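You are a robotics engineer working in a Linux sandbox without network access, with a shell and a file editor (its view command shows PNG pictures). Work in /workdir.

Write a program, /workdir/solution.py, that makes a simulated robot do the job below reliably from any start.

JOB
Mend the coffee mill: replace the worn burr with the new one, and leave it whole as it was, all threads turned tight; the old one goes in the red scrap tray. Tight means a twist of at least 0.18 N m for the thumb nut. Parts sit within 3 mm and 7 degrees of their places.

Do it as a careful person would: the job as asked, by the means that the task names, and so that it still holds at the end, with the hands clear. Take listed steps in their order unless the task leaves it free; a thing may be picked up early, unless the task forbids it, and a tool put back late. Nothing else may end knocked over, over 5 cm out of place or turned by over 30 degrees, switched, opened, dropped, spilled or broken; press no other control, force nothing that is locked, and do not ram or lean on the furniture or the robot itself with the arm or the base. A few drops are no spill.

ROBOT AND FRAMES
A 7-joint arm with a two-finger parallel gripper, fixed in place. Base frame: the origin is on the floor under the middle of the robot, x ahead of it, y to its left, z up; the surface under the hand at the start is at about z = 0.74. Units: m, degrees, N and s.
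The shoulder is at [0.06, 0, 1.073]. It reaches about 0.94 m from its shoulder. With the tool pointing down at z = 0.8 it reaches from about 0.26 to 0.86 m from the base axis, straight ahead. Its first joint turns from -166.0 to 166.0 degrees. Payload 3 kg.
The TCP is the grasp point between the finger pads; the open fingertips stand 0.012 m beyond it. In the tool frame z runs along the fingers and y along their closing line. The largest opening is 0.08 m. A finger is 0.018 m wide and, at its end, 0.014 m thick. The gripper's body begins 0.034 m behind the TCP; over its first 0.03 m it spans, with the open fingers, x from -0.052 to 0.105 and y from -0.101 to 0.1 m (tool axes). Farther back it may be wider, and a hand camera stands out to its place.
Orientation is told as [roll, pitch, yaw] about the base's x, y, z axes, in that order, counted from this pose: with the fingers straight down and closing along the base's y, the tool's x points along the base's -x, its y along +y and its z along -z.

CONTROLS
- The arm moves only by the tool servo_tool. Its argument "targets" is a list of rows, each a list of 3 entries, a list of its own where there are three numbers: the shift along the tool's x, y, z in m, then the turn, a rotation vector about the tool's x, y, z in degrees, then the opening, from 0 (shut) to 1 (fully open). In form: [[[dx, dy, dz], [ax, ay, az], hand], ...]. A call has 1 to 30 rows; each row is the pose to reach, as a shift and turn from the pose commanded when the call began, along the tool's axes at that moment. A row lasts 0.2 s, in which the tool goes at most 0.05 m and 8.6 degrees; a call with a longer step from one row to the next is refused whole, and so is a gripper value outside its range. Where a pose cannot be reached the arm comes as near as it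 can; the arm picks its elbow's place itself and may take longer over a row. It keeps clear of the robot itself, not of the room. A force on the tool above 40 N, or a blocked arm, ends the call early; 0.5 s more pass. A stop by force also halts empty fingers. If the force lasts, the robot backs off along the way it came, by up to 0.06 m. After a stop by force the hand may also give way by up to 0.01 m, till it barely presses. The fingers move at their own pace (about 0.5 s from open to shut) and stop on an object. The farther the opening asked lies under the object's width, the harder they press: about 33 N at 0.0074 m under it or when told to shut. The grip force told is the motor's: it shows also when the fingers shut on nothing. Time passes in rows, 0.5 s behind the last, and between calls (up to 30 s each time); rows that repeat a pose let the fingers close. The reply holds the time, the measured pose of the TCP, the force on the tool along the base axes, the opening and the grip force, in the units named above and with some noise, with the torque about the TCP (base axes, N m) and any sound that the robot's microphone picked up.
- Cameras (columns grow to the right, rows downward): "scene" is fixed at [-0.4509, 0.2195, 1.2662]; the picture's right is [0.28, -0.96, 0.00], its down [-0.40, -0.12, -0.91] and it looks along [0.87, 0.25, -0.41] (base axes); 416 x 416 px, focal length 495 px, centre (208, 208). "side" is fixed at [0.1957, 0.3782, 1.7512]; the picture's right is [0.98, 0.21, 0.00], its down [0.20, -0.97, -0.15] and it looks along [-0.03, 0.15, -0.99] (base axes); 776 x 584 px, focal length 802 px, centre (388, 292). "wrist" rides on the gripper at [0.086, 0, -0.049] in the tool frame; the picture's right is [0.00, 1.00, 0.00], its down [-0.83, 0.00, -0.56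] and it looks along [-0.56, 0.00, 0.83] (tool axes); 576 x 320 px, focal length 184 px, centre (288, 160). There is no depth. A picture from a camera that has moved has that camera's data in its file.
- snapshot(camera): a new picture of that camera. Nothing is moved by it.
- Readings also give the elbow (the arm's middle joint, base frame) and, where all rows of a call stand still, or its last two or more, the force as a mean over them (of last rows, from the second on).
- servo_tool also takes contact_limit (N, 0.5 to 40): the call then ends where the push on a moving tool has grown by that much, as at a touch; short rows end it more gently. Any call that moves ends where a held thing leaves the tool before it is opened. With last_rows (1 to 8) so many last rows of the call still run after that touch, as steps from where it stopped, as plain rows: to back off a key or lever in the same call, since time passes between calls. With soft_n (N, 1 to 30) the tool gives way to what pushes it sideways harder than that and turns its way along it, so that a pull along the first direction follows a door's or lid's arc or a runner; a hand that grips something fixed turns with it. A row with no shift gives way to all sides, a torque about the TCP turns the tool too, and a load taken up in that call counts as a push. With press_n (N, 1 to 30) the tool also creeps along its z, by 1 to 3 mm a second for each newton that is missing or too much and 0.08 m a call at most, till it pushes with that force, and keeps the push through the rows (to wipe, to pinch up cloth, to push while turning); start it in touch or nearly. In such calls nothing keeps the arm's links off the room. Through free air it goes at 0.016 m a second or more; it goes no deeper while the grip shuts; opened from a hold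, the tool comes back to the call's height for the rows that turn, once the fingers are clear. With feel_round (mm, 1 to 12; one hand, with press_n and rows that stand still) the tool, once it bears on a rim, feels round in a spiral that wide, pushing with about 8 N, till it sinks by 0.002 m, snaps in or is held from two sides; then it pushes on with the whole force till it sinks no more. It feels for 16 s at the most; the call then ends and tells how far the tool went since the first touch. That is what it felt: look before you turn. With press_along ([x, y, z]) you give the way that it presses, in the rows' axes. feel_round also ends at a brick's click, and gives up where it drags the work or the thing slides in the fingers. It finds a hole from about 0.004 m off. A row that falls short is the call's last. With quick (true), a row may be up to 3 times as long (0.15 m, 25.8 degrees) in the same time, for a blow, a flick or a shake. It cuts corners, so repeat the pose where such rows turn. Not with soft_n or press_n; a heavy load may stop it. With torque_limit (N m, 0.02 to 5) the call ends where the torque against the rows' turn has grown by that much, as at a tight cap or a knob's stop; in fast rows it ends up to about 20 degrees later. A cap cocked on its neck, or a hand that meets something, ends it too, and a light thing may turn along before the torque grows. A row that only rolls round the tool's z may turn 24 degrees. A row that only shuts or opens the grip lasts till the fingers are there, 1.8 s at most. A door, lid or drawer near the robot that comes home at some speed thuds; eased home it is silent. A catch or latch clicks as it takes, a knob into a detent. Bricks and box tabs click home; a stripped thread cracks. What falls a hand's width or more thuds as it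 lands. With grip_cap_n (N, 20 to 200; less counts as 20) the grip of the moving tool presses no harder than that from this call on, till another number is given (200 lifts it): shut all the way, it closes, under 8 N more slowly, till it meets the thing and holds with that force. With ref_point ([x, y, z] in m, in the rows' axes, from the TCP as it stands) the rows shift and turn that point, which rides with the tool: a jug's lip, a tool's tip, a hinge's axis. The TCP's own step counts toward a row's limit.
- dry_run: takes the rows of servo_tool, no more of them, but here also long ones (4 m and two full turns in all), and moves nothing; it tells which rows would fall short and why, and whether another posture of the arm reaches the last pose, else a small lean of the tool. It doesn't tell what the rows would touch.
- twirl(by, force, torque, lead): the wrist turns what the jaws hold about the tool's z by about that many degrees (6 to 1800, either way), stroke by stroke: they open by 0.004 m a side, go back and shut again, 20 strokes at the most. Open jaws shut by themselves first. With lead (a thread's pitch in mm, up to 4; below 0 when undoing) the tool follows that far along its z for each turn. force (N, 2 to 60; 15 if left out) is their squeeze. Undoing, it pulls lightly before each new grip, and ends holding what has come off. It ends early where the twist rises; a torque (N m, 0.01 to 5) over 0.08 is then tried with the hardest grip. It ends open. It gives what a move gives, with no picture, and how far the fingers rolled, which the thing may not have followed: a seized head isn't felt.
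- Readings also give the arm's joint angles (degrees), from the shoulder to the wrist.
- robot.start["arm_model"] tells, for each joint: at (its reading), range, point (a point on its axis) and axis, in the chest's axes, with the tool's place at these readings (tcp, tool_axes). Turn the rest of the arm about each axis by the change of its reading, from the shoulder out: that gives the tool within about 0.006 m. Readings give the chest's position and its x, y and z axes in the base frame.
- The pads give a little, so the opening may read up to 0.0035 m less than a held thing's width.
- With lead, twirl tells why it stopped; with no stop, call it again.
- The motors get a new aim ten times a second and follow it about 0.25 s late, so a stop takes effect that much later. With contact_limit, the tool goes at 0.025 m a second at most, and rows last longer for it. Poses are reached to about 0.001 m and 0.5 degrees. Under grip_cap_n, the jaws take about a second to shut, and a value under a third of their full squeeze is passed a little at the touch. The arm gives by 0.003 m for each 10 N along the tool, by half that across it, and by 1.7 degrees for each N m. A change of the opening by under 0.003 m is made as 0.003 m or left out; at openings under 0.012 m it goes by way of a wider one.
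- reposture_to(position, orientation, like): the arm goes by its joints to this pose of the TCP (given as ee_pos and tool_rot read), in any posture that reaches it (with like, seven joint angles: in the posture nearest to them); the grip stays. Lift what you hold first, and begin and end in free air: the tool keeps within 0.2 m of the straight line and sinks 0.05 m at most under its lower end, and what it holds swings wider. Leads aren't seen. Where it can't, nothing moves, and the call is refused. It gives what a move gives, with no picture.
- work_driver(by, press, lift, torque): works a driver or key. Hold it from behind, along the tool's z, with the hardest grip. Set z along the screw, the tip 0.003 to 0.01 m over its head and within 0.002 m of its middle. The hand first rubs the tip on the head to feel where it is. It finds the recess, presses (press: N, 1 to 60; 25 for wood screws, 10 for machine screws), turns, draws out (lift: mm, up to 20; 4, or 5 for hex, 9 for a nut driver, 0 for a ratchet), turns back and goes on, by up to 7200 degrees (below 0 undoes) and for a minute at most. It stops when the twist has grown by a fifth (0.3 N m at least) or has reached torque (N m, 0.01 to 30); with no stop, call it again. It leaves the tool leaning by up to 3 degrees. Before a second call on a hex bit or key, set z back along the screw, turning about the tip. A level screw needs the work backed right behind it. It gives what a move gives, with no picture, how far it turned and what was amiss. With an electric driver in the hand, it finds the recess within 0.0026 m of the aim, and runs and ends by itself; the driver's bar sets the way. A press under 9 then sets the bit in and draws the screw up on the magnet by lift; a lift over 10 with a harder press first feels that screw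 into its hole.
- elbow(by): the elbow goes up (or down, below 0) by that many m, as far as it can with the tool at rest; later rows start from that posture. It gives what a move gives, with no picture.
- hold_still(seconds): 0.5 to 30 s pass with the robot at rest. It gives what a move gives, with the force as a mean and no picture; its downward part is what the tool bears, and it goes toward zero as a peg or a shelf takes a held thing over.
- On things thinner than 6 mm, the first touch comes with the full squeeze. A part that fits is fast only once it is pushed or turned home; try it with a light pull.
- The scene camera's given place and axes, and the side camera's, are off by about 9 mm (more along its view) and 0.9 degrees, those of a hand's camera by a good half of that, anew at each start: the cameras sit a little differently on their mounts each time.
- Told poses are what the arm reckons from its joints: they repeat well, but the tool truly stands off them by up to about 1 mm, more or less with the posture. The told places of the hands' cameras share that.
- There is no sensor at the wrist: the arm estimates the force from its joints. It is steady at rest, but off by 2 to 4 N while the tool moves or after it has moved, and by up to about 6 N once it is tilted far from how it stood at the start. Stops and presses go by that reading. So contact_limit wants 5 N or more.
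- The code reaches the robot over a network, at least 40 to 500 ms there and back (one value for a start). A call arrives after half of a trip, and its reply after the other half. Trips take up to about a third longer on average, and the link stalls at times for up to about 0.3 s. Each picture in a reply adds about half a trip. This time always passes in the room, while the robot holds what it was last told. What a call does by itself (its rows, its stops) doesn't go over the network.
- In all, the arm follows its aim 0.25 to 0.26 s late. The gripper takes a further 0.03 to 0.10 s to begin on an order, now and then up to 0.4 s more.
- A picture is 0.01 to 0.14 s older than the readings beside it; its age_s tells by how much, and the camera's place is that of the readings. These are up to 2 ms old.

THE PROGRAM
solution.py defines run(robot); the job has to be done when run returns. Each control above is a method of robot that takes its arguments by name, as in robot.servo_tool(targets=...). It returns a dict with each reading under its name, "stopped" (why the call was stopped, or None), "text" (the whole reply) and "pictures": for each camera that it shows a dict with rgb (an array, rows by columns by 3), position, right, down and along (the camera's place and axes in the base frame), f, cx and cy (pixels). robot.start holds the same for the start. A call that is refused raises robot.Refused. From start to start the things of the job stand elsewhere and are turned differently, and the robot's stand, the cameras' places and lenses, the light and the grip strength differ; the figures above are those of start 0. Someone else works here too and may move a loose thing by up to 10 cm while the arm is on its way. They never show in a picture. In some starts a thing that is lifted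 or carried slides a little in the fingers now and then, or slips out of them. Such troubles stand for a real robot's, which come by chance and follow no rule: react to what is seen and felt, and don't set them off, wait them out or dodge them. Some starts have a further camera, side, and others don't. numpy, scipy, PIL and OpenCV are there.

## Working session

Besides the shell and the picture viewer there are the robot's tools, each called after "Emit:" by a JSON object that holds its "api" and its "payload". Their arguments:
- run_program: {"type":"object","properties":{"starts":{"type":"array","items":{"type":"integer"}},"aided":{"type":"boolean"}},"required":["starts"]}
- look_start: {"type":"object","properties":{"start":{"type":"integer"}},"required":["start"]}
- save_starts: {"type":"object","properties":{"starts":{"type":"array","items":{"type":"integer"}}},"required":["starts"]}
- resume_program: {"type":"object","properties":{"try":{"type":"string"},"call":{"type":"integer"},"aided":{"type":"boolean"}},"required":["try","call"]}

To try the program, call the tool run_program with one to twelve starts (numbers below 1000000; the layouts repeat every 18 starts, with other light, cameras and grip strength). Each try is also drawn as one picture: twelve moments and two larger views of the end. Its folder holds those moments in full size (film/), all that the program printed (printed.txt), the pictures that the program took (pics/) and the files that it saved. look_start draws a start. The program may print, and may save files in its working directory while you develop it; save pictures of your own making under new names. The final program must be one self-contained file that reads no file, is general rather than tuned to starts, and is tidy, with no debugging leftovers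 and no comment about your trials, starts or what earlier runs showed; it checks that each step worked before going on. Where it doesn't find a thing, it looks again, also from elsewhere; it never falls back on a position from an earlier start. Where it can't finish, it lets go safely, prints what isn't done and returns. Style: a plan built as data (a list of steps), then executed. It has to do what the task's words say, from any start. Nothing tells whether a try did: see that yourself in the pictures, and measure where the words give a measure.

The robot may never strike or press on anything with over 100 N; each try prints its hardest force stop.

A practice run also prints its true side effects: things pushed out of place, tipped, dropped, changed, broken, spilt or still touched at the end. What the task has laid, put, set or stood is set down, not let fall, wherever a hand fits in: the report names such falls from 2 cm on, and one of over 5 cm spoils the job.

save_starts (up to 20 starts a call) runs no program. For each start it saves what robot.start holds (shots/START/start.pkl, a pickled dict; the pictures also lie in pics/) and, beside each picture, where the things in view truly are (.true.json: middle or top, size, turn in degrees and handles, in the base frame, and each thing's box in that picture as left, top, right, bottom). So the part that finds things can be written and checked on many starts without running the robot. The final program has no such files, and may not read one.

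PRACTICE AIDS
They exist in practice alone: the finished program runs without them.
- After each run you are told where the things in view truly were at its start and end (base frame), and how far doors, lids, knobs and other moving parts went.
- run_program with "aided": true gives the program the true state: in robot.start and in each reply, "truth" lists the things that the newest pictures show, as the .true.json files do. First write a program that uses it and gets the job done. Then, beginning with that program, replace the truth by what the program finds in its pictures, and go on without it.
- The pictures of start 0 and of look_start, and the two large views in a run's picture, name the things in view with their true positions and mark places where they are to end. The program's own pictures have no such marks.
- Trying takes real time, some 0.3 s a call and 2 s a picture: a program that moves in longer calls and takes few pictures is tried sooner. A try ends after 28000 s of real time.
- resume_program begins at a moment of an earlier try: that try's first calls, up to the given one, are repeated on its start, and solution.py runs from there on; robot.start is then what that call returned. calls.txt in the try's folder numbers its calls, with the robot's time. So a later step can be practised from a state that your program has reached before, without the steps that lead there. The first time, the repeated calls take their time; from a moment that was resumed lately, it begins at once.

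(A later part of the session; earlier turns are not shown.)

```bash
cd /workdir; ls; ls runs | tail -30; wc -l src/*.py; cat src/g_job.py
```

```text
dev
pics
runs
shots
solution.py
src
start0
013_start24
013_start25
013_start26
013_start27
013_start28
013_start29
014_start30
014_start31
014_start32
014_start33
014_start34
014_start35
014_start36
014_start37
014_start38
014_start39
014_start40
014_start41
015_start36
015_start42
015_start43
015_start44
015_start45
015_start46
015_start47
015_start48
015_start49
015_start50
015_start51
015_start52
  103 src/a_head.py
  180 src/b_arm.py
  135 src/c_shapes.py
   87 src/c_things.py
  277 src/d_vision.py
  135 src/e_bench.py
  187 src/f_sight.py
  414 src/g_job.py
 1518 total


# ----------------------------------------------------------------------------- the job

PLAY = 0.022            # how much wider than a part the fingers open
STROKE = 200            # roll of the wrist in one stroke on the nut
TIGHT = 0.18            # N m on the nut
RIDE = 0.001            # how far the pads are lifted in all as they ride over two ribs of its knurl
LEANS = np.arange(-27, 64, 3)


def standing_grasps(part, frame):
    """(Tool pose, cost) options for a part that stands upright."""
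    options = []
    for turn, lean in grid(range(0, 360, 15), (0, -10, 10, -20, 20, -28, 28)):
        off_line = abs(np.sin(np.radians(turn))) * bool(part.symmetry)
        if off_line < 0.6:
            tool = tool_pose(frame[:3, 3] + UP * (part.grip + 0.00012 * abs(lean)), bearing(frame[:3, 0]) + turn, lean)
            options.append((tool, 0.0006 * abs(lean) + 0.03 * off_line))
    return options


def righting_grasps(part, frame):
    """Options for a part that lies anyhow; the nearer to upright the hand can then set it down, the cheaper."""
    axis, options = frame[:3, 2], []
    shifts = grid((-0.009, -0.006, -0.003, 0, 0.003, 0.006, 0.009), [0], (-0.009, -0.006, -0.003, 0))
    for yaw, lean in grid(bearing(axis) + np.arange(0, 360, 15), LEANS):
        askew = abs(axis @ heading(yaw + 90))
        slant = np.degrees(np.arctan2(axis @ heading(yaw), axis[2]))
        tilt_left = np.abs(wrap(slant - lean + LEANS[LEANS < 50])).min()
        for rank, line in enumerate(part.centre_lines(frame) if askew < 0.3 else []):
            tool = tool_pose(line.mean(0), yaw, lean)
            for shift in shifts:
                x, _, z = np.abs(apply(inverse(tool), line) - shift).T
                between_pads = np.sum((x < 0.009) & (z < FINGERTIP))
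                if between_pads >= 6:
                    options.append((tool @ pose(shift), 0.002 * tilt_left + 0.003 * max(0, 10 - between_pads)
                                    + 0.06 * askew + 0.0001 * abs(lean) + 0.3 * np.linalg.norm(shift) + 0.02 * rank))
    return options


class Job:
    """The steps of the plan.  Each may be begun again after a part has slipped."""

    def __init__(self, robot):
        self.arm = Arm(robot)
        self.bench = Bench(self.arm)
        self.sight = Sight(robot, self.bench)
        self.places = self.bench.places

    def survey(self):
        self.sight.survey()

    # Taking

    def plan_grasp(self, part):
        """A stance at a part, the opening for it, and whether that hold also serves to put the part on."""
        bench, frame, opening = self.bench, self.places[part], part.width + PLAY
        options = standing_grasps(part, frame) if tilt_of(frame) < 1 else []
        if part.symmetry:
            to_seat = bench.seats[part] @ inverse(frame)
            options = [(tool, cost + there.cost) for tool, cost in options
                       if (there := bench.choose([(to_seat @ tool, 0)], opening))]
        if stance := bench.choose(options, opening):
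            return stance, opening, True
        options = righting_grasps(part, frame)
        for opening in (opening, opening - 0.6 * PLAY):
            if stance := bench.choose(options, opening):
                return stance, opening, False
        raise Failed(f"the hand cannot get at the {part.name}")

    def reach_for(self, part, stance, just_found):
        """Brings the open fingers round a part; False if it turns out not to be where it was."""
        arm, before = self.arm, self.places[part]
        self.bench.go(raised(stance.tool, HOVER), stance.swing)
        if self.bench.on_spindle(part):
            if self.sight.see_on_spindle(part) is None:
                self.bench.lose(part)
        elif tilt_of(before) < 1:
            if not self.sight.spot(part, [self.sight.look()], before[:3, 3], 0.12) and not just_found:
                self.bench.lose(part)
        if part not in self.places:
            return False
        now = self.places[part]
        change = now @ inverse(before) if part.symmetry else pose((now - before)[:3, 3])
        if apart(now, before) > 0.008 or abs(turn_of(change)[2]) > 10:
            return False
        grasp = change @ stance.tool
        arm.line(raised(grasp, HOVER - 0.015))
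        if not arm.line(grasp, step=0.005, contact_limit=7) and arm.tool[2, 3] > grasp[2, 3] + 0.002:
            arm.line(raised(grasp, HOVER))
            self.bench.lose(part)
            return False
        return True

    def grip(self, part, force=200):
        """Shuts the fingers on a part; False if they do not read its width."""
        self.arm.set_fingers(0, grip_cap_n=force)
        return abs(self.arm.width - part.width) < 0.003

    def take_up(self, part):
        """Notes the gripped part as the load, squared up between the pads, and lifts it clear."""
        arm, bench = self.arm, self.bench
        clear = bench.height + SPINDLE_TOP + 0.02 - self.places[part][2, 3] if bench.on_spindle(part) else 0.04
        hold = inverse(arm.tool) @ self.places.pop(part)
        waist = min((line.mean(0) for line in part.centre_lines(hold)), key=np.linalg.norm)
        square = np.degrees(np.cross(hold[:3, 2], hold[:3, 2] * (1, 0, 1)))
        bench.load, bench.hold, arm.holding = part, pose(waist * (1, 0, 1), square) @ pose(-waist) @ hold, True
        if not arm.line(raised(arm.aim, clear), step=0.008):
            raise Failed(f"the {part.name} sticks fast")

    def pick_up(self, part, just_found):
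        """Makes one attempt at a part; an awkward hold only serves to stand it on the bare table."""
        stance, opening, serves = self.plan_grasp(part)
        self.arm.set_fingers(opening)
        if not self.reach_for(part, stance, just_found):
            return
        if not self.grip(part):
            self.let_go(opening)
            self.bench.lose(part)
            return
        self.take_up(part)
        if not serves:
            self.set_down(part)

    def take(self, part):
        """Gets a part into the hand the right way up."""
        for _ in range(10):
            if self.bench.load is part:
                return
            if lost := part not in self.places:
                self.sight.hunt(part)
            if part is NUT and self.bench.on_spindle(part):
                self.unscrew()
            else:
                self.pick_up(part, just_found=lost)
        raise Failed(f"the {part.name} could not be taken")

    # Laying down

    def let_go(self, opening):
        self.arm.set_fingers(opening)
        self.bench.load = None
        self.arm.line(raised(self.arm.aim, HOVER))

    def leave(self, part, place):
        self.places[part] = place
        self.let_go(part.width + PLAY)

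    def carry(self, goals, above):
        """Brings the load over the best of some (pose, cost) goals, and gives that goal."""
        part, hold = self.bench.load, self.bench.hold
        stance = self.bench.choose([(goal @ inverse(hold), cost) for goal, cost in goals], part.width + PLAY)
        if not stance:
            raise Failed(f"the hand has no room to put the {part.name} down")
        self.bench.go(raised(stance.tool, above), stance.swing)
        return stance.tool @ hold

    def lower(self, goal, above):
        """Lines the load up over a goal and lowers it till it touches; tells how far short it stays."""
        self.arm.line(raised(goal, above) @ inverse(self.bench.hold), step=0.01)
        self.arm.line(raised(goal, -0.006) @ inverse(self.bench.hold), step=0.003, contact_limit=6)
        return self.shortfall(goal)

    def shortfall(self, goal):
        return (self.arm.tool @ self.bench.hold)[2, 3] - goal[2, 3]

    def rests(self, part):
        """(Pose, cost) of the most upright ways in which the hand can bring its load down on a level top."""
        bench, rests = self.bench, []
        leaned = sorted((part.resting(tool_pose((0, 0, 0), 0, lean) @ bench.hold) for lean in LEANS), key=tilt_of)
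        for rest in [np.eye(4)] + leaned:
            if bench.hand_cost(raised(rest, bench.height) @ inverse(bench.hold), part.width, -UP[None]) < np.inf:
                rests.append((rest, 0.002 * tilt_of(rest) + 0.03 * (tilt_of(rest) > 1)))
        return rests[:8]

    def parking_goals(self, part):
        """(Pose, cost) goals on bare table, well away from the other things."""
        bench, goals = self.bench, []
        spots, room = bench.bare[bench.room > 0.03], bench.room[bench.room > 0.03]
        gap = np.min([np.linalg.norm((spots - frame[:3, 3])[:, :2], axis=1) for frame in self.places.values()], 0)
        from_mill = np.linalg.norm(spots - self.places[MILL][:3, 3], axis=1)
        reach = np.linalg.norm((spots - self.arm.kinematics.shoulder)[:, :2], axis=1)
        costs = (0.3 * np.maximum(0, 0.1 - room) + 0.2 * np.maximum(0, 0.12 - gap)
                 + 0.1 * np.abs(from_mill - 0.18) + np.maximum(0, reach - 0.73))
        costs[gap < 0.06] = np.inf
        cloud, rests = bench.cloud(), self.rests(part)
        for _ in range(16):
            best = costs.argmin()
            for yaw in range(0, 360, 15):
                turned = upright(spots[best], yaw)
                for rest, cost in rests:
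                    points = apply(rest, part.shape.cloud)
                    far_end = apply(turned, apply(rest, part.patch.mean(0)) * (1, 1, 0))
                    if (np.linalg.norm(spots - far_end, axis=1).min() < 0.004
                            and clearance(turned, [(points.min(0), points.max(0))], cloud) > 0.03):
                        goals.append((turned @ rest, costs[best] + cost))
            costs[np.linalg.norm(spots - spots[best], axis=1) < 0.03] = np.inf
        return goals

    def set_down(self, part):
        """Sets the load down on a bare spot of the table, as near to upright as the hand can."""
        bench = self.bench
        for _ in range(4):
            goal = self.carry(self.parking_goals(part), 0.04)
            self.sight.see_hold()
            if self.lower(goal, 0.012) < 0.008:
                self.leave(part, goal)
                if tilt_of(goal) > 1:
                    bench.lose(part)
                    self.sight.examine(part, goal[:3, 3], 0.025)
                return
            bench.room = np.where(np.linalg.norm(bench.bare - goal[:3, 3], axis=1) < 0.06, 0, bench.room)
            self.arm.line(raised(self.arm.aim, HOVER))
        raise Failed(f"there is no bare spot for the {part.name}")

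    def park(self, part):
        self.take(part)
        self.set_down(part)

    def scrap(self, part):
        """Stands a part in the tray."""
        for _ in range(5):
            self.take(part)
            tray = self.places[TRAY]
            goal = self.carry([(tray @ upright((x, y, TRAY_FLOOR), yaw), 0.15 * np.hypot(x, 2 * y))
                               for x, y, yaw in grid((-0.022, 0, 0.022), (-0.01, 0, 0.01), range(0, 360, 15))], 0.05)
            if not self.sight.spot(TRAY, [self.sight.see_hold()], tray[:3, 3], 0.12):
                self.sight.hunt(TRAY)
            elif apart(self.places[TRAY], tray) < 0.015:
                if self.lower(goal, 0.03) < 0.012:
                    self.leave(part, goal)
                    return
                self.arm.line(raised(self.arm.aim, HOVER))
        raise Failed(f"the {part.name} could not be stood in the tray")

    def put_on(self, part):
        """Slides a part onto the spindle: down to its seat or, for the nut, to the start of the thread."""
        arm, seat = self.arm, self.bench.seats[part]
        rest = raised(seat, THREAD_LENGTH if part is NUT else 0)
        tip = self.bench.height + SPINDLE_TOP - rest[2, 3]
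        for radius in (0.004, 0.006, 0.008, 0.008, 0.008):
            self.take(part)
            goal = self.carry([(rest @ upright((0, 0, 0), yaw), 0) for yaw in range(0, 360, part.symmetry or 15)],
                              tip + 0.022)
            self.sight.see_hold()
            if self.lower(goal, tip + 0.008) > 0.0005:
                arm.feel_down(radius)
            if self.shortfall(goal) > min(tip / 2, 0.01):
                arm.line(raised(arm.aim, tip + 0.022 - self.shortfall(goal)), step=0.008)
                self.set_down(part)
                continue
            self.leave(part, goal)
            if self.sits(part, rest):
                return
        raise Failed(f"the {part.name} does not go onto the spindle")

    def sits(self, part, place):
        """Sees whether a part is on the spindle at the height and turn of this place."""
        if self.sight.see_on_spindle(part) is None:
            self.bench.lose(part)
            return False
        miss = inverse(place) @ self.places[part]
        return miss[2, 3] < 0.004 and (not part.symmetry or abs(turn_of(miss)[2]) < 3.5)

    # The thread

    def find_on_spindle(self, part):
        """Looks again, from elsewhere, for a part that has to be on the spindle."""
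        self.sight.hunt(part)
        if not self.bench.on_spindle(part):
            raise Failed(f"the {part.name} has left the spindle")

    def start_stroke(self, sense):
        """Brings the open fingers round the nut, wound up for a stroke; tells how high the nut stands."""
        arm, seat, middle = self.arm, self.bench.seats[NUT], self.arm.kinematics.roll_middle
        yaw = bearing(seat[:3, 3] - arm.kinematics.shoulder) - middle - sense * STROKE / 2
        start = at_height(tool_pose(seat[:3, 3], yaw), self.places[NUT][2, 3] + NUT.grip)
        arm.set_fingers(NUT.width + 0.015)
        if np.linalg.norm((arm.aim - start)[:3, 3]) < 0.005:
            arm.roll(arm.joints[6] - middle - sense * STROKE / 2)
        else:
            self.bench.go(raised(start, 0.04))
        arm.line(start, step=0.01)
        if self.sight.see_on_spindle(NUT) is None:
            self.find_on_spindle(NUT)
            self.bench.go(raised(start, 0.04))
        if abs(self.places[NUT][2, 3] + NUT.grip - arm.aim[2, 3]) > 0.001:
            arm.line(at_height(start, self.places[NUT][2, 3] + NUT.grip), step=0.01)
        return self.places[NUT][2, 3] - seat[2, 3]

    def turn_nut(self, angle):
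        rise = THREAD_PITCH * angle / 360
        self.arm.roll(angle, rise)
        self.places[NUT] = raised(self.places[NUT], rise)

    def unscrew(self):
        """Turns the nut till a light pull finds it free."""
        for _ in range(22):
            rise = self.start_stroke(1)
            if not self.grip(NUT):
                continue
            self.turn_nut(STROKE)
            if rise > THREAD_LENGTH - 0.001:
                gripped = self.arm.aim
                if self.arm.line(raised(gripped, 0.005), step=0.002, contact_limit=6):
                    self.places[NUT] = raised(self.places[NUT], 0.005)
                    self.take_up(NUT)
                    return
                self.arm.line(gripped)
        raise Failed("the thumb nut does not come off")

    def run_down(self):
        """Spins the nut with a light grip, which slips at its seat, till it sinks no more."""
        before = np.inf
        for _ in range(22):
            rise = self.start_stroke(-1)
            if before - THREAD_PITCH / 4 < rise < 0.003:
                return
            if self.grip(NUT, force=20):
                self.turn_nut(-STROKE)
                before = rise
        raise Failed("the thumb nut does not go down its thread")

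    def tighten(self):
        """Turns the nut with the hardest grip till the pads ride over its knurl, which takes well over TIGHT."""
        arm = self.arm
        for _ in range(8):
            self.start_stroke(-1)
            widths, twists = [], []
            for _ in range(STROKE // 5 if self.grip(NUT) else 0):
                self.turn_nut(-5)
                widths.append(arm.width)
                twists.append(arm.twist)
                lifts = np.diff(widths)
                if lifts[lifts > 0.00015].sum() > RIDE and np.ptp(twists) > TIGHT:
                    self.let_go(NUT.width + PLAY)
                    return
        raise Failed("the thumb nut does not get tight")

    # The end

    def check_mill(self):
        self.sight.look_from(self.places[MILL][:3, 3], 0.22, 0)
        for part in (NUT, CRANK):
            if self.sight.see_on_spindle(part) is None:
                self.find_on_spindle(part)
        if abs(turn_of(inverse(self.bench.seats[CRANK]) @ self.places[CRANK])[2]) > 7:
            raise Failed("the crank does not point the way it did")

    def check_scrap(self, part):
        """Sees that the part is still in the tray, and puts it back if it is not."""
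        sight, tray = self.sight, self.places[TRAY][:3, 3]
        view = sight.look_from(tray, 0.2, 0)
        if not sight.spot(TRAY, [view], tray, 0.12):
            sight.hunt(TRAY)
        if not sight.spot(part, [view], self.places[TRAY][:3, 3], 0.06):
            sight.hunt(part)
        if not self.bench.in_tray(apply(self.places[part], part.patch)).all():
            self.scrap(part)

    def withdraw(self):
        """Sets down whatever is held, and takes the open hand up and clear."""
        arm, part = self.arm, self.bench.load
        if part:
            try:
                self.set_down(part)
            except Failed:
                arm.line(at_height(arm.aim, self.bench.height), step=0.01, contact_limit=6)
        arm.set_fingers(max(arm.width, NUT.width) + PLAY / 2)
        arm.line(at_height(arm.aim, max(arm.aim[2, 3], self.bench.height + 0.3)))


PLAN = [
    ("look over the mill and its table", Job.survey),
    ("unscrew the thumb nut", Job.take, NUT),
    ("lay the thumb nut aside", Job.park, NUT),
    ("lay the crank aside", Job.park, CRANK),
    ("stand the worn burr in the scrap tray", Job.scrap, WORN_BURR),
    ("put the new burr on", Job.put_on, NEW_BURR),
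    ("put the crank on", Job.put_on, CRANK),
    ("put the thumb nut on", Job.put_on, NUT),
    ("run the thumb nut down", Job.run_down),
    ("tighten the thumb nut", Job.tighten),
    ("check the mill", Job.check_mill),
    ("check the scrap tray", Job.check_scrap, WORN_BURR),
]


def perform(job, action, arguments):
    """Does one step, and begins it again whenever the held part slips out."""
    for _ in range(6):
        try:
            return action(job, *arguments)
        except Slipped:
            print(f"The {job.bench.load.name} slipped out of the fingers.")
            job.bench.lose(job.bench.load)
    raise Failed("the part keeps slipping out")


def run(robot):
    job = Job(robot)
    for index, (_, action, *arguments) in enumerate(PLAN):
        try:
            perform(job, action, arguments)
        except (Failed, robot.Refused) as trouble:
            print(f"Stopped, as {trouble}. Not done: {'; '.join(step[0] for step in PLAN[index:])}.")
            break
    else:
        print("The mill has its new burr, and the worn one is in the scrap tray.")
    try:
        perform(job, Job.withdraw, ())
    except (Failed, robot.Refused) as trouble:
        print(f"The hand is not clear, as {trouble}.")
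```

```bash
cd /workdir; cat src/a_head.py src/b_arm.py; cat dev/logs.py dev/trace.py dev/rec.py dev/mk.sh
```

```text
"""Replace the burr of a hand coffee mill.

The hand camera finds the mill, the tray and the parts by fitting their outlines to its
pictures.  Every grasp is chosen for reach and clearance, and every step of PLAN checks
its own result.  Lengths are in metres, angles in degrees, poses are 4 x 4 matrices.
"""
from contextlib import suppress
from dataclasses import dataclass, replace
from functools import partial

import cv2
import numpy as np
from scipy.spatial.transform import Rotation

UP = np.array([0.0, 0.0, 1.0])


class Failed(Exception):
    """A step cannot be finished."""


class Slipped(Exception):
    """The held part has left the fingers."""


# ---------------------------------------------------------------------------- geometry

def pose(position=(0, 0, 0), turn=(0, 0, 0)):
    """The pose with this position and this rotation vector."""
    result = np.eye(4)
    result[:3, :3] = cv2.Rodrigues(np.radians(np.asarray(turn, float)))[0]
    result[:3, 3] = position
    return result


def upright(position, yaw=0.0):
    return pose(position, (0, 0, yaw))


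FINGERS_DOWN = pose(turn=(0, 180, 0))


def tool_pose(position, yaw, lean=0.0):
    """The tool pointing down; a positive lean about its closing line lifts the camera."""
    return upright(position, yaw) @ FINGERS_DOWN @ pose(turn=(0, lean, 0))


def raised(frame, by):
    return pose(UP * by) @ frame


def at_height(frame, z):
    return raised(frame, z - frame[2, 3])


def inverse(frame):
    return np.linalg.inv(frame)


def apply(frame, points):
    return np.asarray(points) @ frame[:3, :3].T + frame[:3, 3]


def turn_of(frame):
    return Rotation.from_matrix(frame[:3, :3]).as_rotvec(degrees=True)


def bearing(vector):
    return np.degrees(np.arctan2(vector[1], vector[0]))


def heading(angle):
    """Level unit vectors at these bearings."""
    angle = np.radians(angle)
    return np.stack([np.cos(angle), np.sin(angle), np.zeros_like(angle)], -1)


def wrap(angle):
    return (angle + 180.0) % 360.0 - 180.0


def tilt_of(frame):
    return np.degrees(np.arccos(np.clip(frame[2, 2], -1, 1)))


def apart(a, b):
    """The level distance between two poses."""
    return np.linalg.norm(a[:2, 3] - b[:2, 3])


def grid(*ranges):
    """All combinations of the given values, one to a row."""
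    return np.stack(np.meshgrid(*ranges, indexing="ij"), -1).reshape(-1, len(ranges))


def box_distance(points, low, high):
    outside = np.maximum(np.subtract(low, points), np.subtract(points, high))
    return np.linalg.norm(np.maximum(outside, 0), axis=-1) + np.minimum(outside.max(-1), 0)


def box_corners(low, high):
    return grid(*zip(low, high))


# ----------------------------------------------------------------------------- the arm

REACH = 0.95
FULL_OPENING = 0.08
FINGERTIP = 0.012
HAND_BOXES = (((-0.031, -0.103, -0.125), (0.031, 0.103, -0.035)),      # body
              ((-0.053, -0.020, -0.075), (-0.030, 0.020, -0.034)),     # block on its back
              ((0.030, -0.020, -0.095), (0.115, 0.020, -0.036)),       # camera
              ((-0.045, -0.095, -0.165), (0.045, 0.045, -0.105)))      # flange


def finger_boxes(opening):
    half = opening / 2
    boxes = []
    for near, far, thick in ((-0.010, FINGERTIP, 0.016), (-0.036, -0.010, 0.028)):
        boxes.append(((-0.011, half, near), (0.011, half + thick, far)))
        boxes.append(((-0.011, -half - thick, near), (0.011, -half, far)))
    return tuple(boxes)


class Kinematics:
    """The arm's joints, and its links as capsules."""

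    def __init__(self, start):
        model = start["arm_model"]
        chest = pose(start["chest position"])
        chest[:3, :3] = np.transpose(start["chest axes"])
        self.zero = np.array(model["at"])
        self.low, self.high = np.transpose(model["range"])
        self.points = apply(chest, model["point"])
        self.axes = np.array(model["axis"]) @ chest[:3, :3].T
        tool = pose(model["tcp"])
        tool[:3, :3] = Rotation.from_matrix(np.transpose(model["tool_axes"])).as_matrix()
        self.tool = chest @ tool
        self.shoulder = self.points[1]
        self.roll_middle = (self.low[6] + self.high[6]) / 2
        elbow, wrist = self.points[3], self.points[5]
        hinge, forearm, side, down = self.axes[3:]
        head = self.points[6] + down * ((wrist - self.points[6]) @ down)
        self.capsules = ((2, self.shoulder, elbow, 0.075),
                         (3, elbow - 0.05 * hinge, elbow + 0.05 * hinge, 0.07),
                         (3, elbow, wrist - 0.2 * forearm, 0.075),
                         (4, wrist - 0.2 * forearm, wrist + 0.085 * side, 0.058),
                         (5, wrist, head, 0.065),
                         (5, head - 0.04 * down, head + 0.05 * down, 0.052))

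    def links(self, joints):
        frames, frame = [], np.eye(4)
        for point, axis, angle in zip(self.points, self.axes, joints - self.zero):
            step = pose(turn=axis * angle)
            step[:3, 3] = point - step[:3, :3] @ point
            frame = frame @ step
            frames.append(frame)
        return np.array(frames)

    def forward(self, joints):
        return self.links(joints)[-1] @ self.tool

    def solve(self, target, seed):
        """Joints that reach the target with the seed's third joint, or None."""
        joints, free = np.array(seed, float), [0, 1, 3, 4, 5, 6]
        for _ in range(30):
            links = self.links(joints)
            tool = links[-1] @ self.tool
            error = np.r_[target[:3, 3] - tool[:3, 3], 0.3 * np.radians(turn_of(target @ inverse(tool)))]
            if np.linalg.norm(error) < 2e-4:
                inside = np.all(joints > self.low + 8) and np.all(joints < self.high - 8)
                return joints if inside and joints[3] > 42 else None
            axes = np.einsum("nij,nj->ni", links[:, :3, :3], self.axes)
            points = np.einsum("nij,nj->ni", links[:, :3, :3], self.points) + links[:, :3, 3]
            jacobian = np.c_[np.cross(axes, tool[:3, 3] - points), 0.3 * axes][free]
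            step = np.degrees(np.linalg.solve(jacobian @ jacobian.T + 1e-4 * np.eye(6), jacobian @ error))
            joints[free] += step * min(1, 25 / np.abs(step).max())
        return None

    def posture(self, target, swing=0.0):
        """Joints for the target with the elbow up and swung sideways by about that much."""
        azimuth = bearing(target[:3, 3] - self.shoulder)
        roll = wrap(azimuth - bearing(target[:3, 1]) + 90 - self.roll_middle) + self.roll_middle
        return self.solve(target, [azimuth - swing / 2, 20, swing, 100, 0, 60, roll])

    def link_clearance(self, joints, cloud):
        links, nearest = self.links(joints), np.inf
        for link, a, b, radius in self.capsules:
            a, b = apply(links[link], [a, b])
            along = np.clip((cloud - a) @ (b - a) / np.sum((b - a) ** 2), 0, 1)
            nearest = min(nearest, np.linalg.norm(cloud - a - along[:, None] * (b - a), axis=1).min() - radius)
        return nearest


def clearance(tool, boxes, cloud):
    """The least distance from boxes that ride with the tool to the points of a cloud."""
    local = apply(inverse(tool), cloud)
    local = local[np.sum(local ** 2, 1) < 0.25 ** 2]
    return min(box_distance(local, *box).min(initial=0.1) for box in boxes)


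class Arm:
    """The robot's controls in terms of poses in the base frame."""

    def __init__(self, robot):
        self.robot = robot
        self.kinematics = Kinematics(robot.start)
        self.reading = robot.start
        self.aim = self.tool
        self.opening = min(self.width, FULL_OPENING)
        self.holding = False

    @property
    def tool(self):
        frame = pose(self.reading["ee_pos"])
        frame[:3, :3] = Rotation.from_euler("xyz", self.reading["tool_rot"], degrees=True).as_matrix()
        return frame @ FINGERS_DOWN

    @property
    def joints(self):
        return np.array(self.reading["joint angles"])

    @property
    def width(self):
        return self.reading["grip_width"]

    @property
    def twist(self):
        """The torque about the upright that acts on the tool."""
        return self.reading["ft_torque"][2]

    def _note(self, reply, aim):
        """Takes in a reply, and tells whether the call ran to its end."""
        self.reading = reply
        astray = np.linalg.norm(aim[:3, 3] - self.tool[:3, 3]) > 0.003
        self.aim = self.tool if reply["stopped"] or astray else aim
        if self.holding and (self.width < 0.004 or "left the tool" in (reply["stopped"] or "")):
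            self.holding = False
            raise Slipped
        return not reply["stopped"]

    def rows(self, rows, **options):
        """Runs rows of (shift, turn, opening), given in the tool's axes."""
        targets = [[np.asarray(shift, float).tolist(), np.asarray(turn, float).tolist(), opening / FULL_OPENING]
                   for shift, turn, opening in rows]
        self.opening = rows[-1][2]
        return self._note(self.robot.servo_tool(targets=targets, **options), self.aim @ pose(*rows[-1][:2]))

    def line(self, target, step=0.025, **options):
        """Moves straight to the target; False if something stopped the tool on the way."""
        change = inverse(self.aim) @ target
        shift, turn = change[:3, 3], turn_of(change)
        count = int(np.clip(np.ceil(max(np.linalg.norm(shift) / step, np.linalg.norm(turn) / 7)), 1, 29))
        shares = np.minimum(np.arange(1, count + 2) / count, 1)
        return self.rows([(shift * share, turn * share, self.opening) for share in shares], **options)

    def roll(self, angle, rise=0.0):
        """Turns the upright tool about its axis, anticlockwise as seen from above."""
        count = int(np.ceil(abs(angle) / 20))
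        shares = np.minimum(np.arange(1, count + 2) / count, 1)
        return self.rows([(-UP * rise * share, -UP * angle * share, self.opening) for share in shares])

    def feel_down(self, radius):
        """Presses the load down, and feels round in a spiral till it sinks."""
        self.rows([((0, 0, 0), (0, 0, 0), self.opening)] * 10, press_n=8, feel_round=radius * 1000,
                  press_along=(-UP @ self.aim[:3, :3]).tolist())

    def swing(self, target, joints, halvings=3):
        """Goes by the joints to the target, in the given posture; a way that is refused is gone in halves."""
        angles = Rotation.from_matrix((target @ FINGERS_DOWN)[:3, :3]).as_euler("xyz", degrees=True)
        with suppress(self.robot.Refused):
            return self._note(self.robot.reposture_to(
                position=target[:3, 3].tolist(), orientation=angles.tolist(), like=joints.tolist()), target)
        if not halvings:
            raise Failed("the arm finds no way there")
        halfway = (self.joints + joints) / 2
        return (self.swing(self.kinematics.forward(halfway), halfway, halvings - 1)
                and self.swing(target, joints, halvings - 1))

    def set_fingers(self, opening, **options):
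        self.holding = False
        self.rows([((0, 0, 0), (0, 0, 0), opening)] * 2, **options)

import pickle,glob,sys,numpy as np,cv2
sys.path.insert(0,'/workdir/dev'); sys.path.insert(0,'/workdir')
from mont import grid as montage
def load(d): return pickle.load(open(f'/workdir/runs/{d}/log.pkl','rb'))
def snaps(log,cam='wrist'):
    """(picture, last reading, truth, stack, call number)"""
    out=[]; last=log[0][2]
    for i,(n,k,r) in enumerate(log):
        if 'ee_pos' in r: last=r
        if n=='snapshot' and cam in r.get('pictures',{}):
            out.append((r['pictures'][cam],last,{x['name']:x for x in r.get('truth',[])},k['stack'],i))
    return out
def save(ims,cols,size,name='z'):
    cv2.imwrite(f'/workdir/dev/{name}.png',montage(ims,cols,size)[:,:,::-1])
def build(*extra):
    import types
    src=''.join(open(f).read() for f in sorted(glob.glob('/workdir/src/*.py')))
    m=types.ModuleType('sol'); sys.modules['sol']=m; open('/tmp/sol.py','w').write(src); exec(compile(src,'/tmp/sol.py','exec'),m.__dict__); return m
S=build()
def tool_of(r):
    f=S.pose(r['ee_pos']); f[:3,:3]=S.Rotation.from_euler('xyz',r['tool_rot'],degrees=True).as_matrix(); return f@S.FINGERS_DOWN
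def overlay(view,items,centre=None,half=60,k=5):
    im=(np.clip(view.rgb,0,1)*255).astype(np.uint8)
    if centre is None: u0=v0=0
    else:
        u0,v0=(view.project(np.array(centre))-half).round().astype(int)
        im=cv2.getRectSubPix(im,(2*half+1,2*half+1),(float(u0+half),float(v0+half)))
    im=cv2.resize(im,None,fx=k,fy=k,interpolation=cv2.INTER_CUBIC)
    for shape,frame in items:
        p,t=view.outline(shape,frame)
        for u in (view.project(p)-(u0,v0)+.5)*k:
            if abs(u).max()<5000: cv2.circle(im,(int(u[0]),int(u[1])),1,(0,255,255),-1)
    return im


# ---- practice only: tracing
def _fmt(x):
    if isinstance(x, Thing): return x.name
    if isinstance(x, np.ndarray) and x.shape == (4, 4): return '(%.4f %.4f %.4f t%.0f y%.0f)' % (*x[:3, 3], tilt_of(x), bearing(x[:3, 0]))
    if isinstance(x, (float, np.floating)): return '%.4f' % x
    if isinstance(x, Stance): return 'stance %.3f sw%d lean%.0f %s' % (x.cost, x.swing, np.degrees(np.arcsin(x.tool[2, 0])), np.round(x.tool[:3, 3], 3))
    return str(x)
_J = []
def _truth(part):
    name = {'crank': 'mill crank', 'scrap tray': 'red scrap tray', 'leaflet stand': 'fermenting jar leaflet'}.get(part.name, part.name)
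    for x in (_J[0].arm.reading.get('truth') or []):
        if x['name'] == name: return 'TRUE c%s t%s y%s' % (x['centre'], x['tilt'], x['yaw'])
    return ''
def _wrap(cls, name, show):
    f = getattr(cls, name)
    def g(self, *a, **k):
        pre = getattr(getattr(self, 'bench', None), 'hold', None)
        r = f(self, *a, **k)
        t = show(self, a, r, pre)
        if t: print('  ' + t)
        return r
    g.__name__ = name; setattr(cls, name, g)
def _centre(p, f): return np.round(apply(f, (p.shape.cloud.min(0) + p.shape.cloud.max(0)) / 2), 4)
_init = Job.__init__
def _i(self, robot): _init(self, robot); _J[:] = [self]
Job.__init__ = _i
_bf = best_first; _last = [[]]
def best_first(s):
    r = _bf(s); _last[0] = r; return r
def _top(): return str([(round(float(a), 2), round(tilt_of(f))) for a, f in _last[0][:3]])
_wrap(Sight, 'spot', lambda s, a, r, p: 'spot %s %s %s %s' % (a[0].name, _top(), _fmt(s.places.get(a[0])) if r else 'NO', '' if r else _truth(a[0])))
_wrap(Sight, 'lying', lambda s, a, r, p: a[3] > 0.1 and 'lying %s %s %s' % (a[0].name, _top(), r and _fmt(r[0][1])))
_wrap(Sight, 'examine', lambda s, a, r, p: 'examine %s %s %s %s' % (a[0].name, _top(), (_fmt(s.places[a[0]]), _centre(a[0], s.places[a[0]])) if r else 'NO', _truth(a[0])))
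_wrap(Sight, 'see_hold', lambda s, a, r, p: np.abs(s.bench.hold - p).max() > 1e-6 and 'hold moved %s %s' % (np.round((s.bench.hold - p)[:3, 3] * 1e3, 1), np.round(turn_of(s.bench.hold @ inverse(p)), 1)))
_rises = []
def _sos(s, a, r, p):
    import sys
    if sys._getframe(2).f_code.co_name == 'start_stroke' and r is not None: print('%.1f' % (r * 1e3), end=' '); return
    return 'on spindle %s %s %s' % (a[0].name, None if r is None else round(r * 1e3, 1), '' if r is None or not a[0].symmetry else round(turn_of(inverse(s.bench.seats[a[0]]) @ s.places[a[0]])[2], 1))
_wrap(Sight, 'see_on_spindle', _sos)
def _ch(s, a, r, p):
    import sys
    return sys._getframe(2).f_code.co_name != 'look_from' and len(a[0]) != 1 and '%s %s' % (sys._getframe(2).f_code.co_name, _fmt(r))
_wrap(Bench, 'choose', _ch)
_wrap(Job, 'lower', lambda s, a, r, p: 'short %.1f (goal tilt %.0f)' % (r * 1e3, tilt_of(a[0])))
_wrap(Arm, 'feel_down', lambda s, a, r, p: 'felt z%.4f %s' % (s.tool[2, 3] - _J[0].bench.height, (s.reading['stopped'] or '')[18:60]))
_wrap(Job, 'grip', lambda s, a, r, p: not r and 'grip missed %.4f' % s.arm.width)
_wrap(Job, 'reach_for', lambda s, a, r, p: not r and 'reach_for False %s' % (s.arm.reading['stopped'] or '')[:40])
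def _tn(s, a, r, p):
    if abs(a[0]) < 10: print(int(np.clip(round((s.arm.width - .0244) * 1e4), 0, 9)), end='')
_wrap(Job, 'turn_nut', _tn)
_lose = Bench.lose
def _l(self, thing):
    if thing is self.load and not self.arm.holding: print('  SLIP %s at %.3f from mill, z %.3f clock %s %s' % (thing.name, apart(self.arm.tool, self.places[MILL]), self.arm.tool[2, 3] - self.height, self.arm.reading['clock'], _truth(thing)))
    _lose(self, thing)
Bench.lose = _l
_perform = perform
def perform(job, action, arguments):
    print('\n#', action.__name__, *map(_fmt, arguments), job.arm.reading['clock'], end=' ')
    return _perform(job, action, arguments)


# ---- practice only: record all replies
import pickle as _pk, time as _tm
class _Rec:
    def __init__(s, robot):
        s._r = robot; s.start = robot.start; s.Refused = robot.Refused; s.log = [('start', {}, robot.start)]; s.tag = ''
    def __getattr__(s, name):
        f = getattr(s._r, name)
        def call(**k):
            import sys
            fr = sys._getframe(1); st = []
            while fr and len(st) < 7:
                st.append(fr.f_code.co_name); fr = fr.f_back
            try:
                r = f(**k)
            except s.Refused as e:
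                s.log.append((name, dict(k, stack=st), {'refused': str(e)})); print('REFUSED', name, e); raise
            s.log.append((name, dict(k, stack=st), r))
            return r
        return call
_run = run
def run(robot):
    rec = _Rec(robot); t = _tm.time(); c = _tm.process_time()
    try:
        _run(rec)
    finally:
        _pk.dump(rec.log, open('log.pkl', 'wb')); print('real %.0f s, cpu %.0f s' % (_tm.time() - t, _tm.process_time() - c))
#!/bin/sh
cd /workdir; cat src/*.py dev/trace.py "$@" dev/rec.py > solution.py; python -c "import ast;ast.parse(open('solution.py').read())"
```

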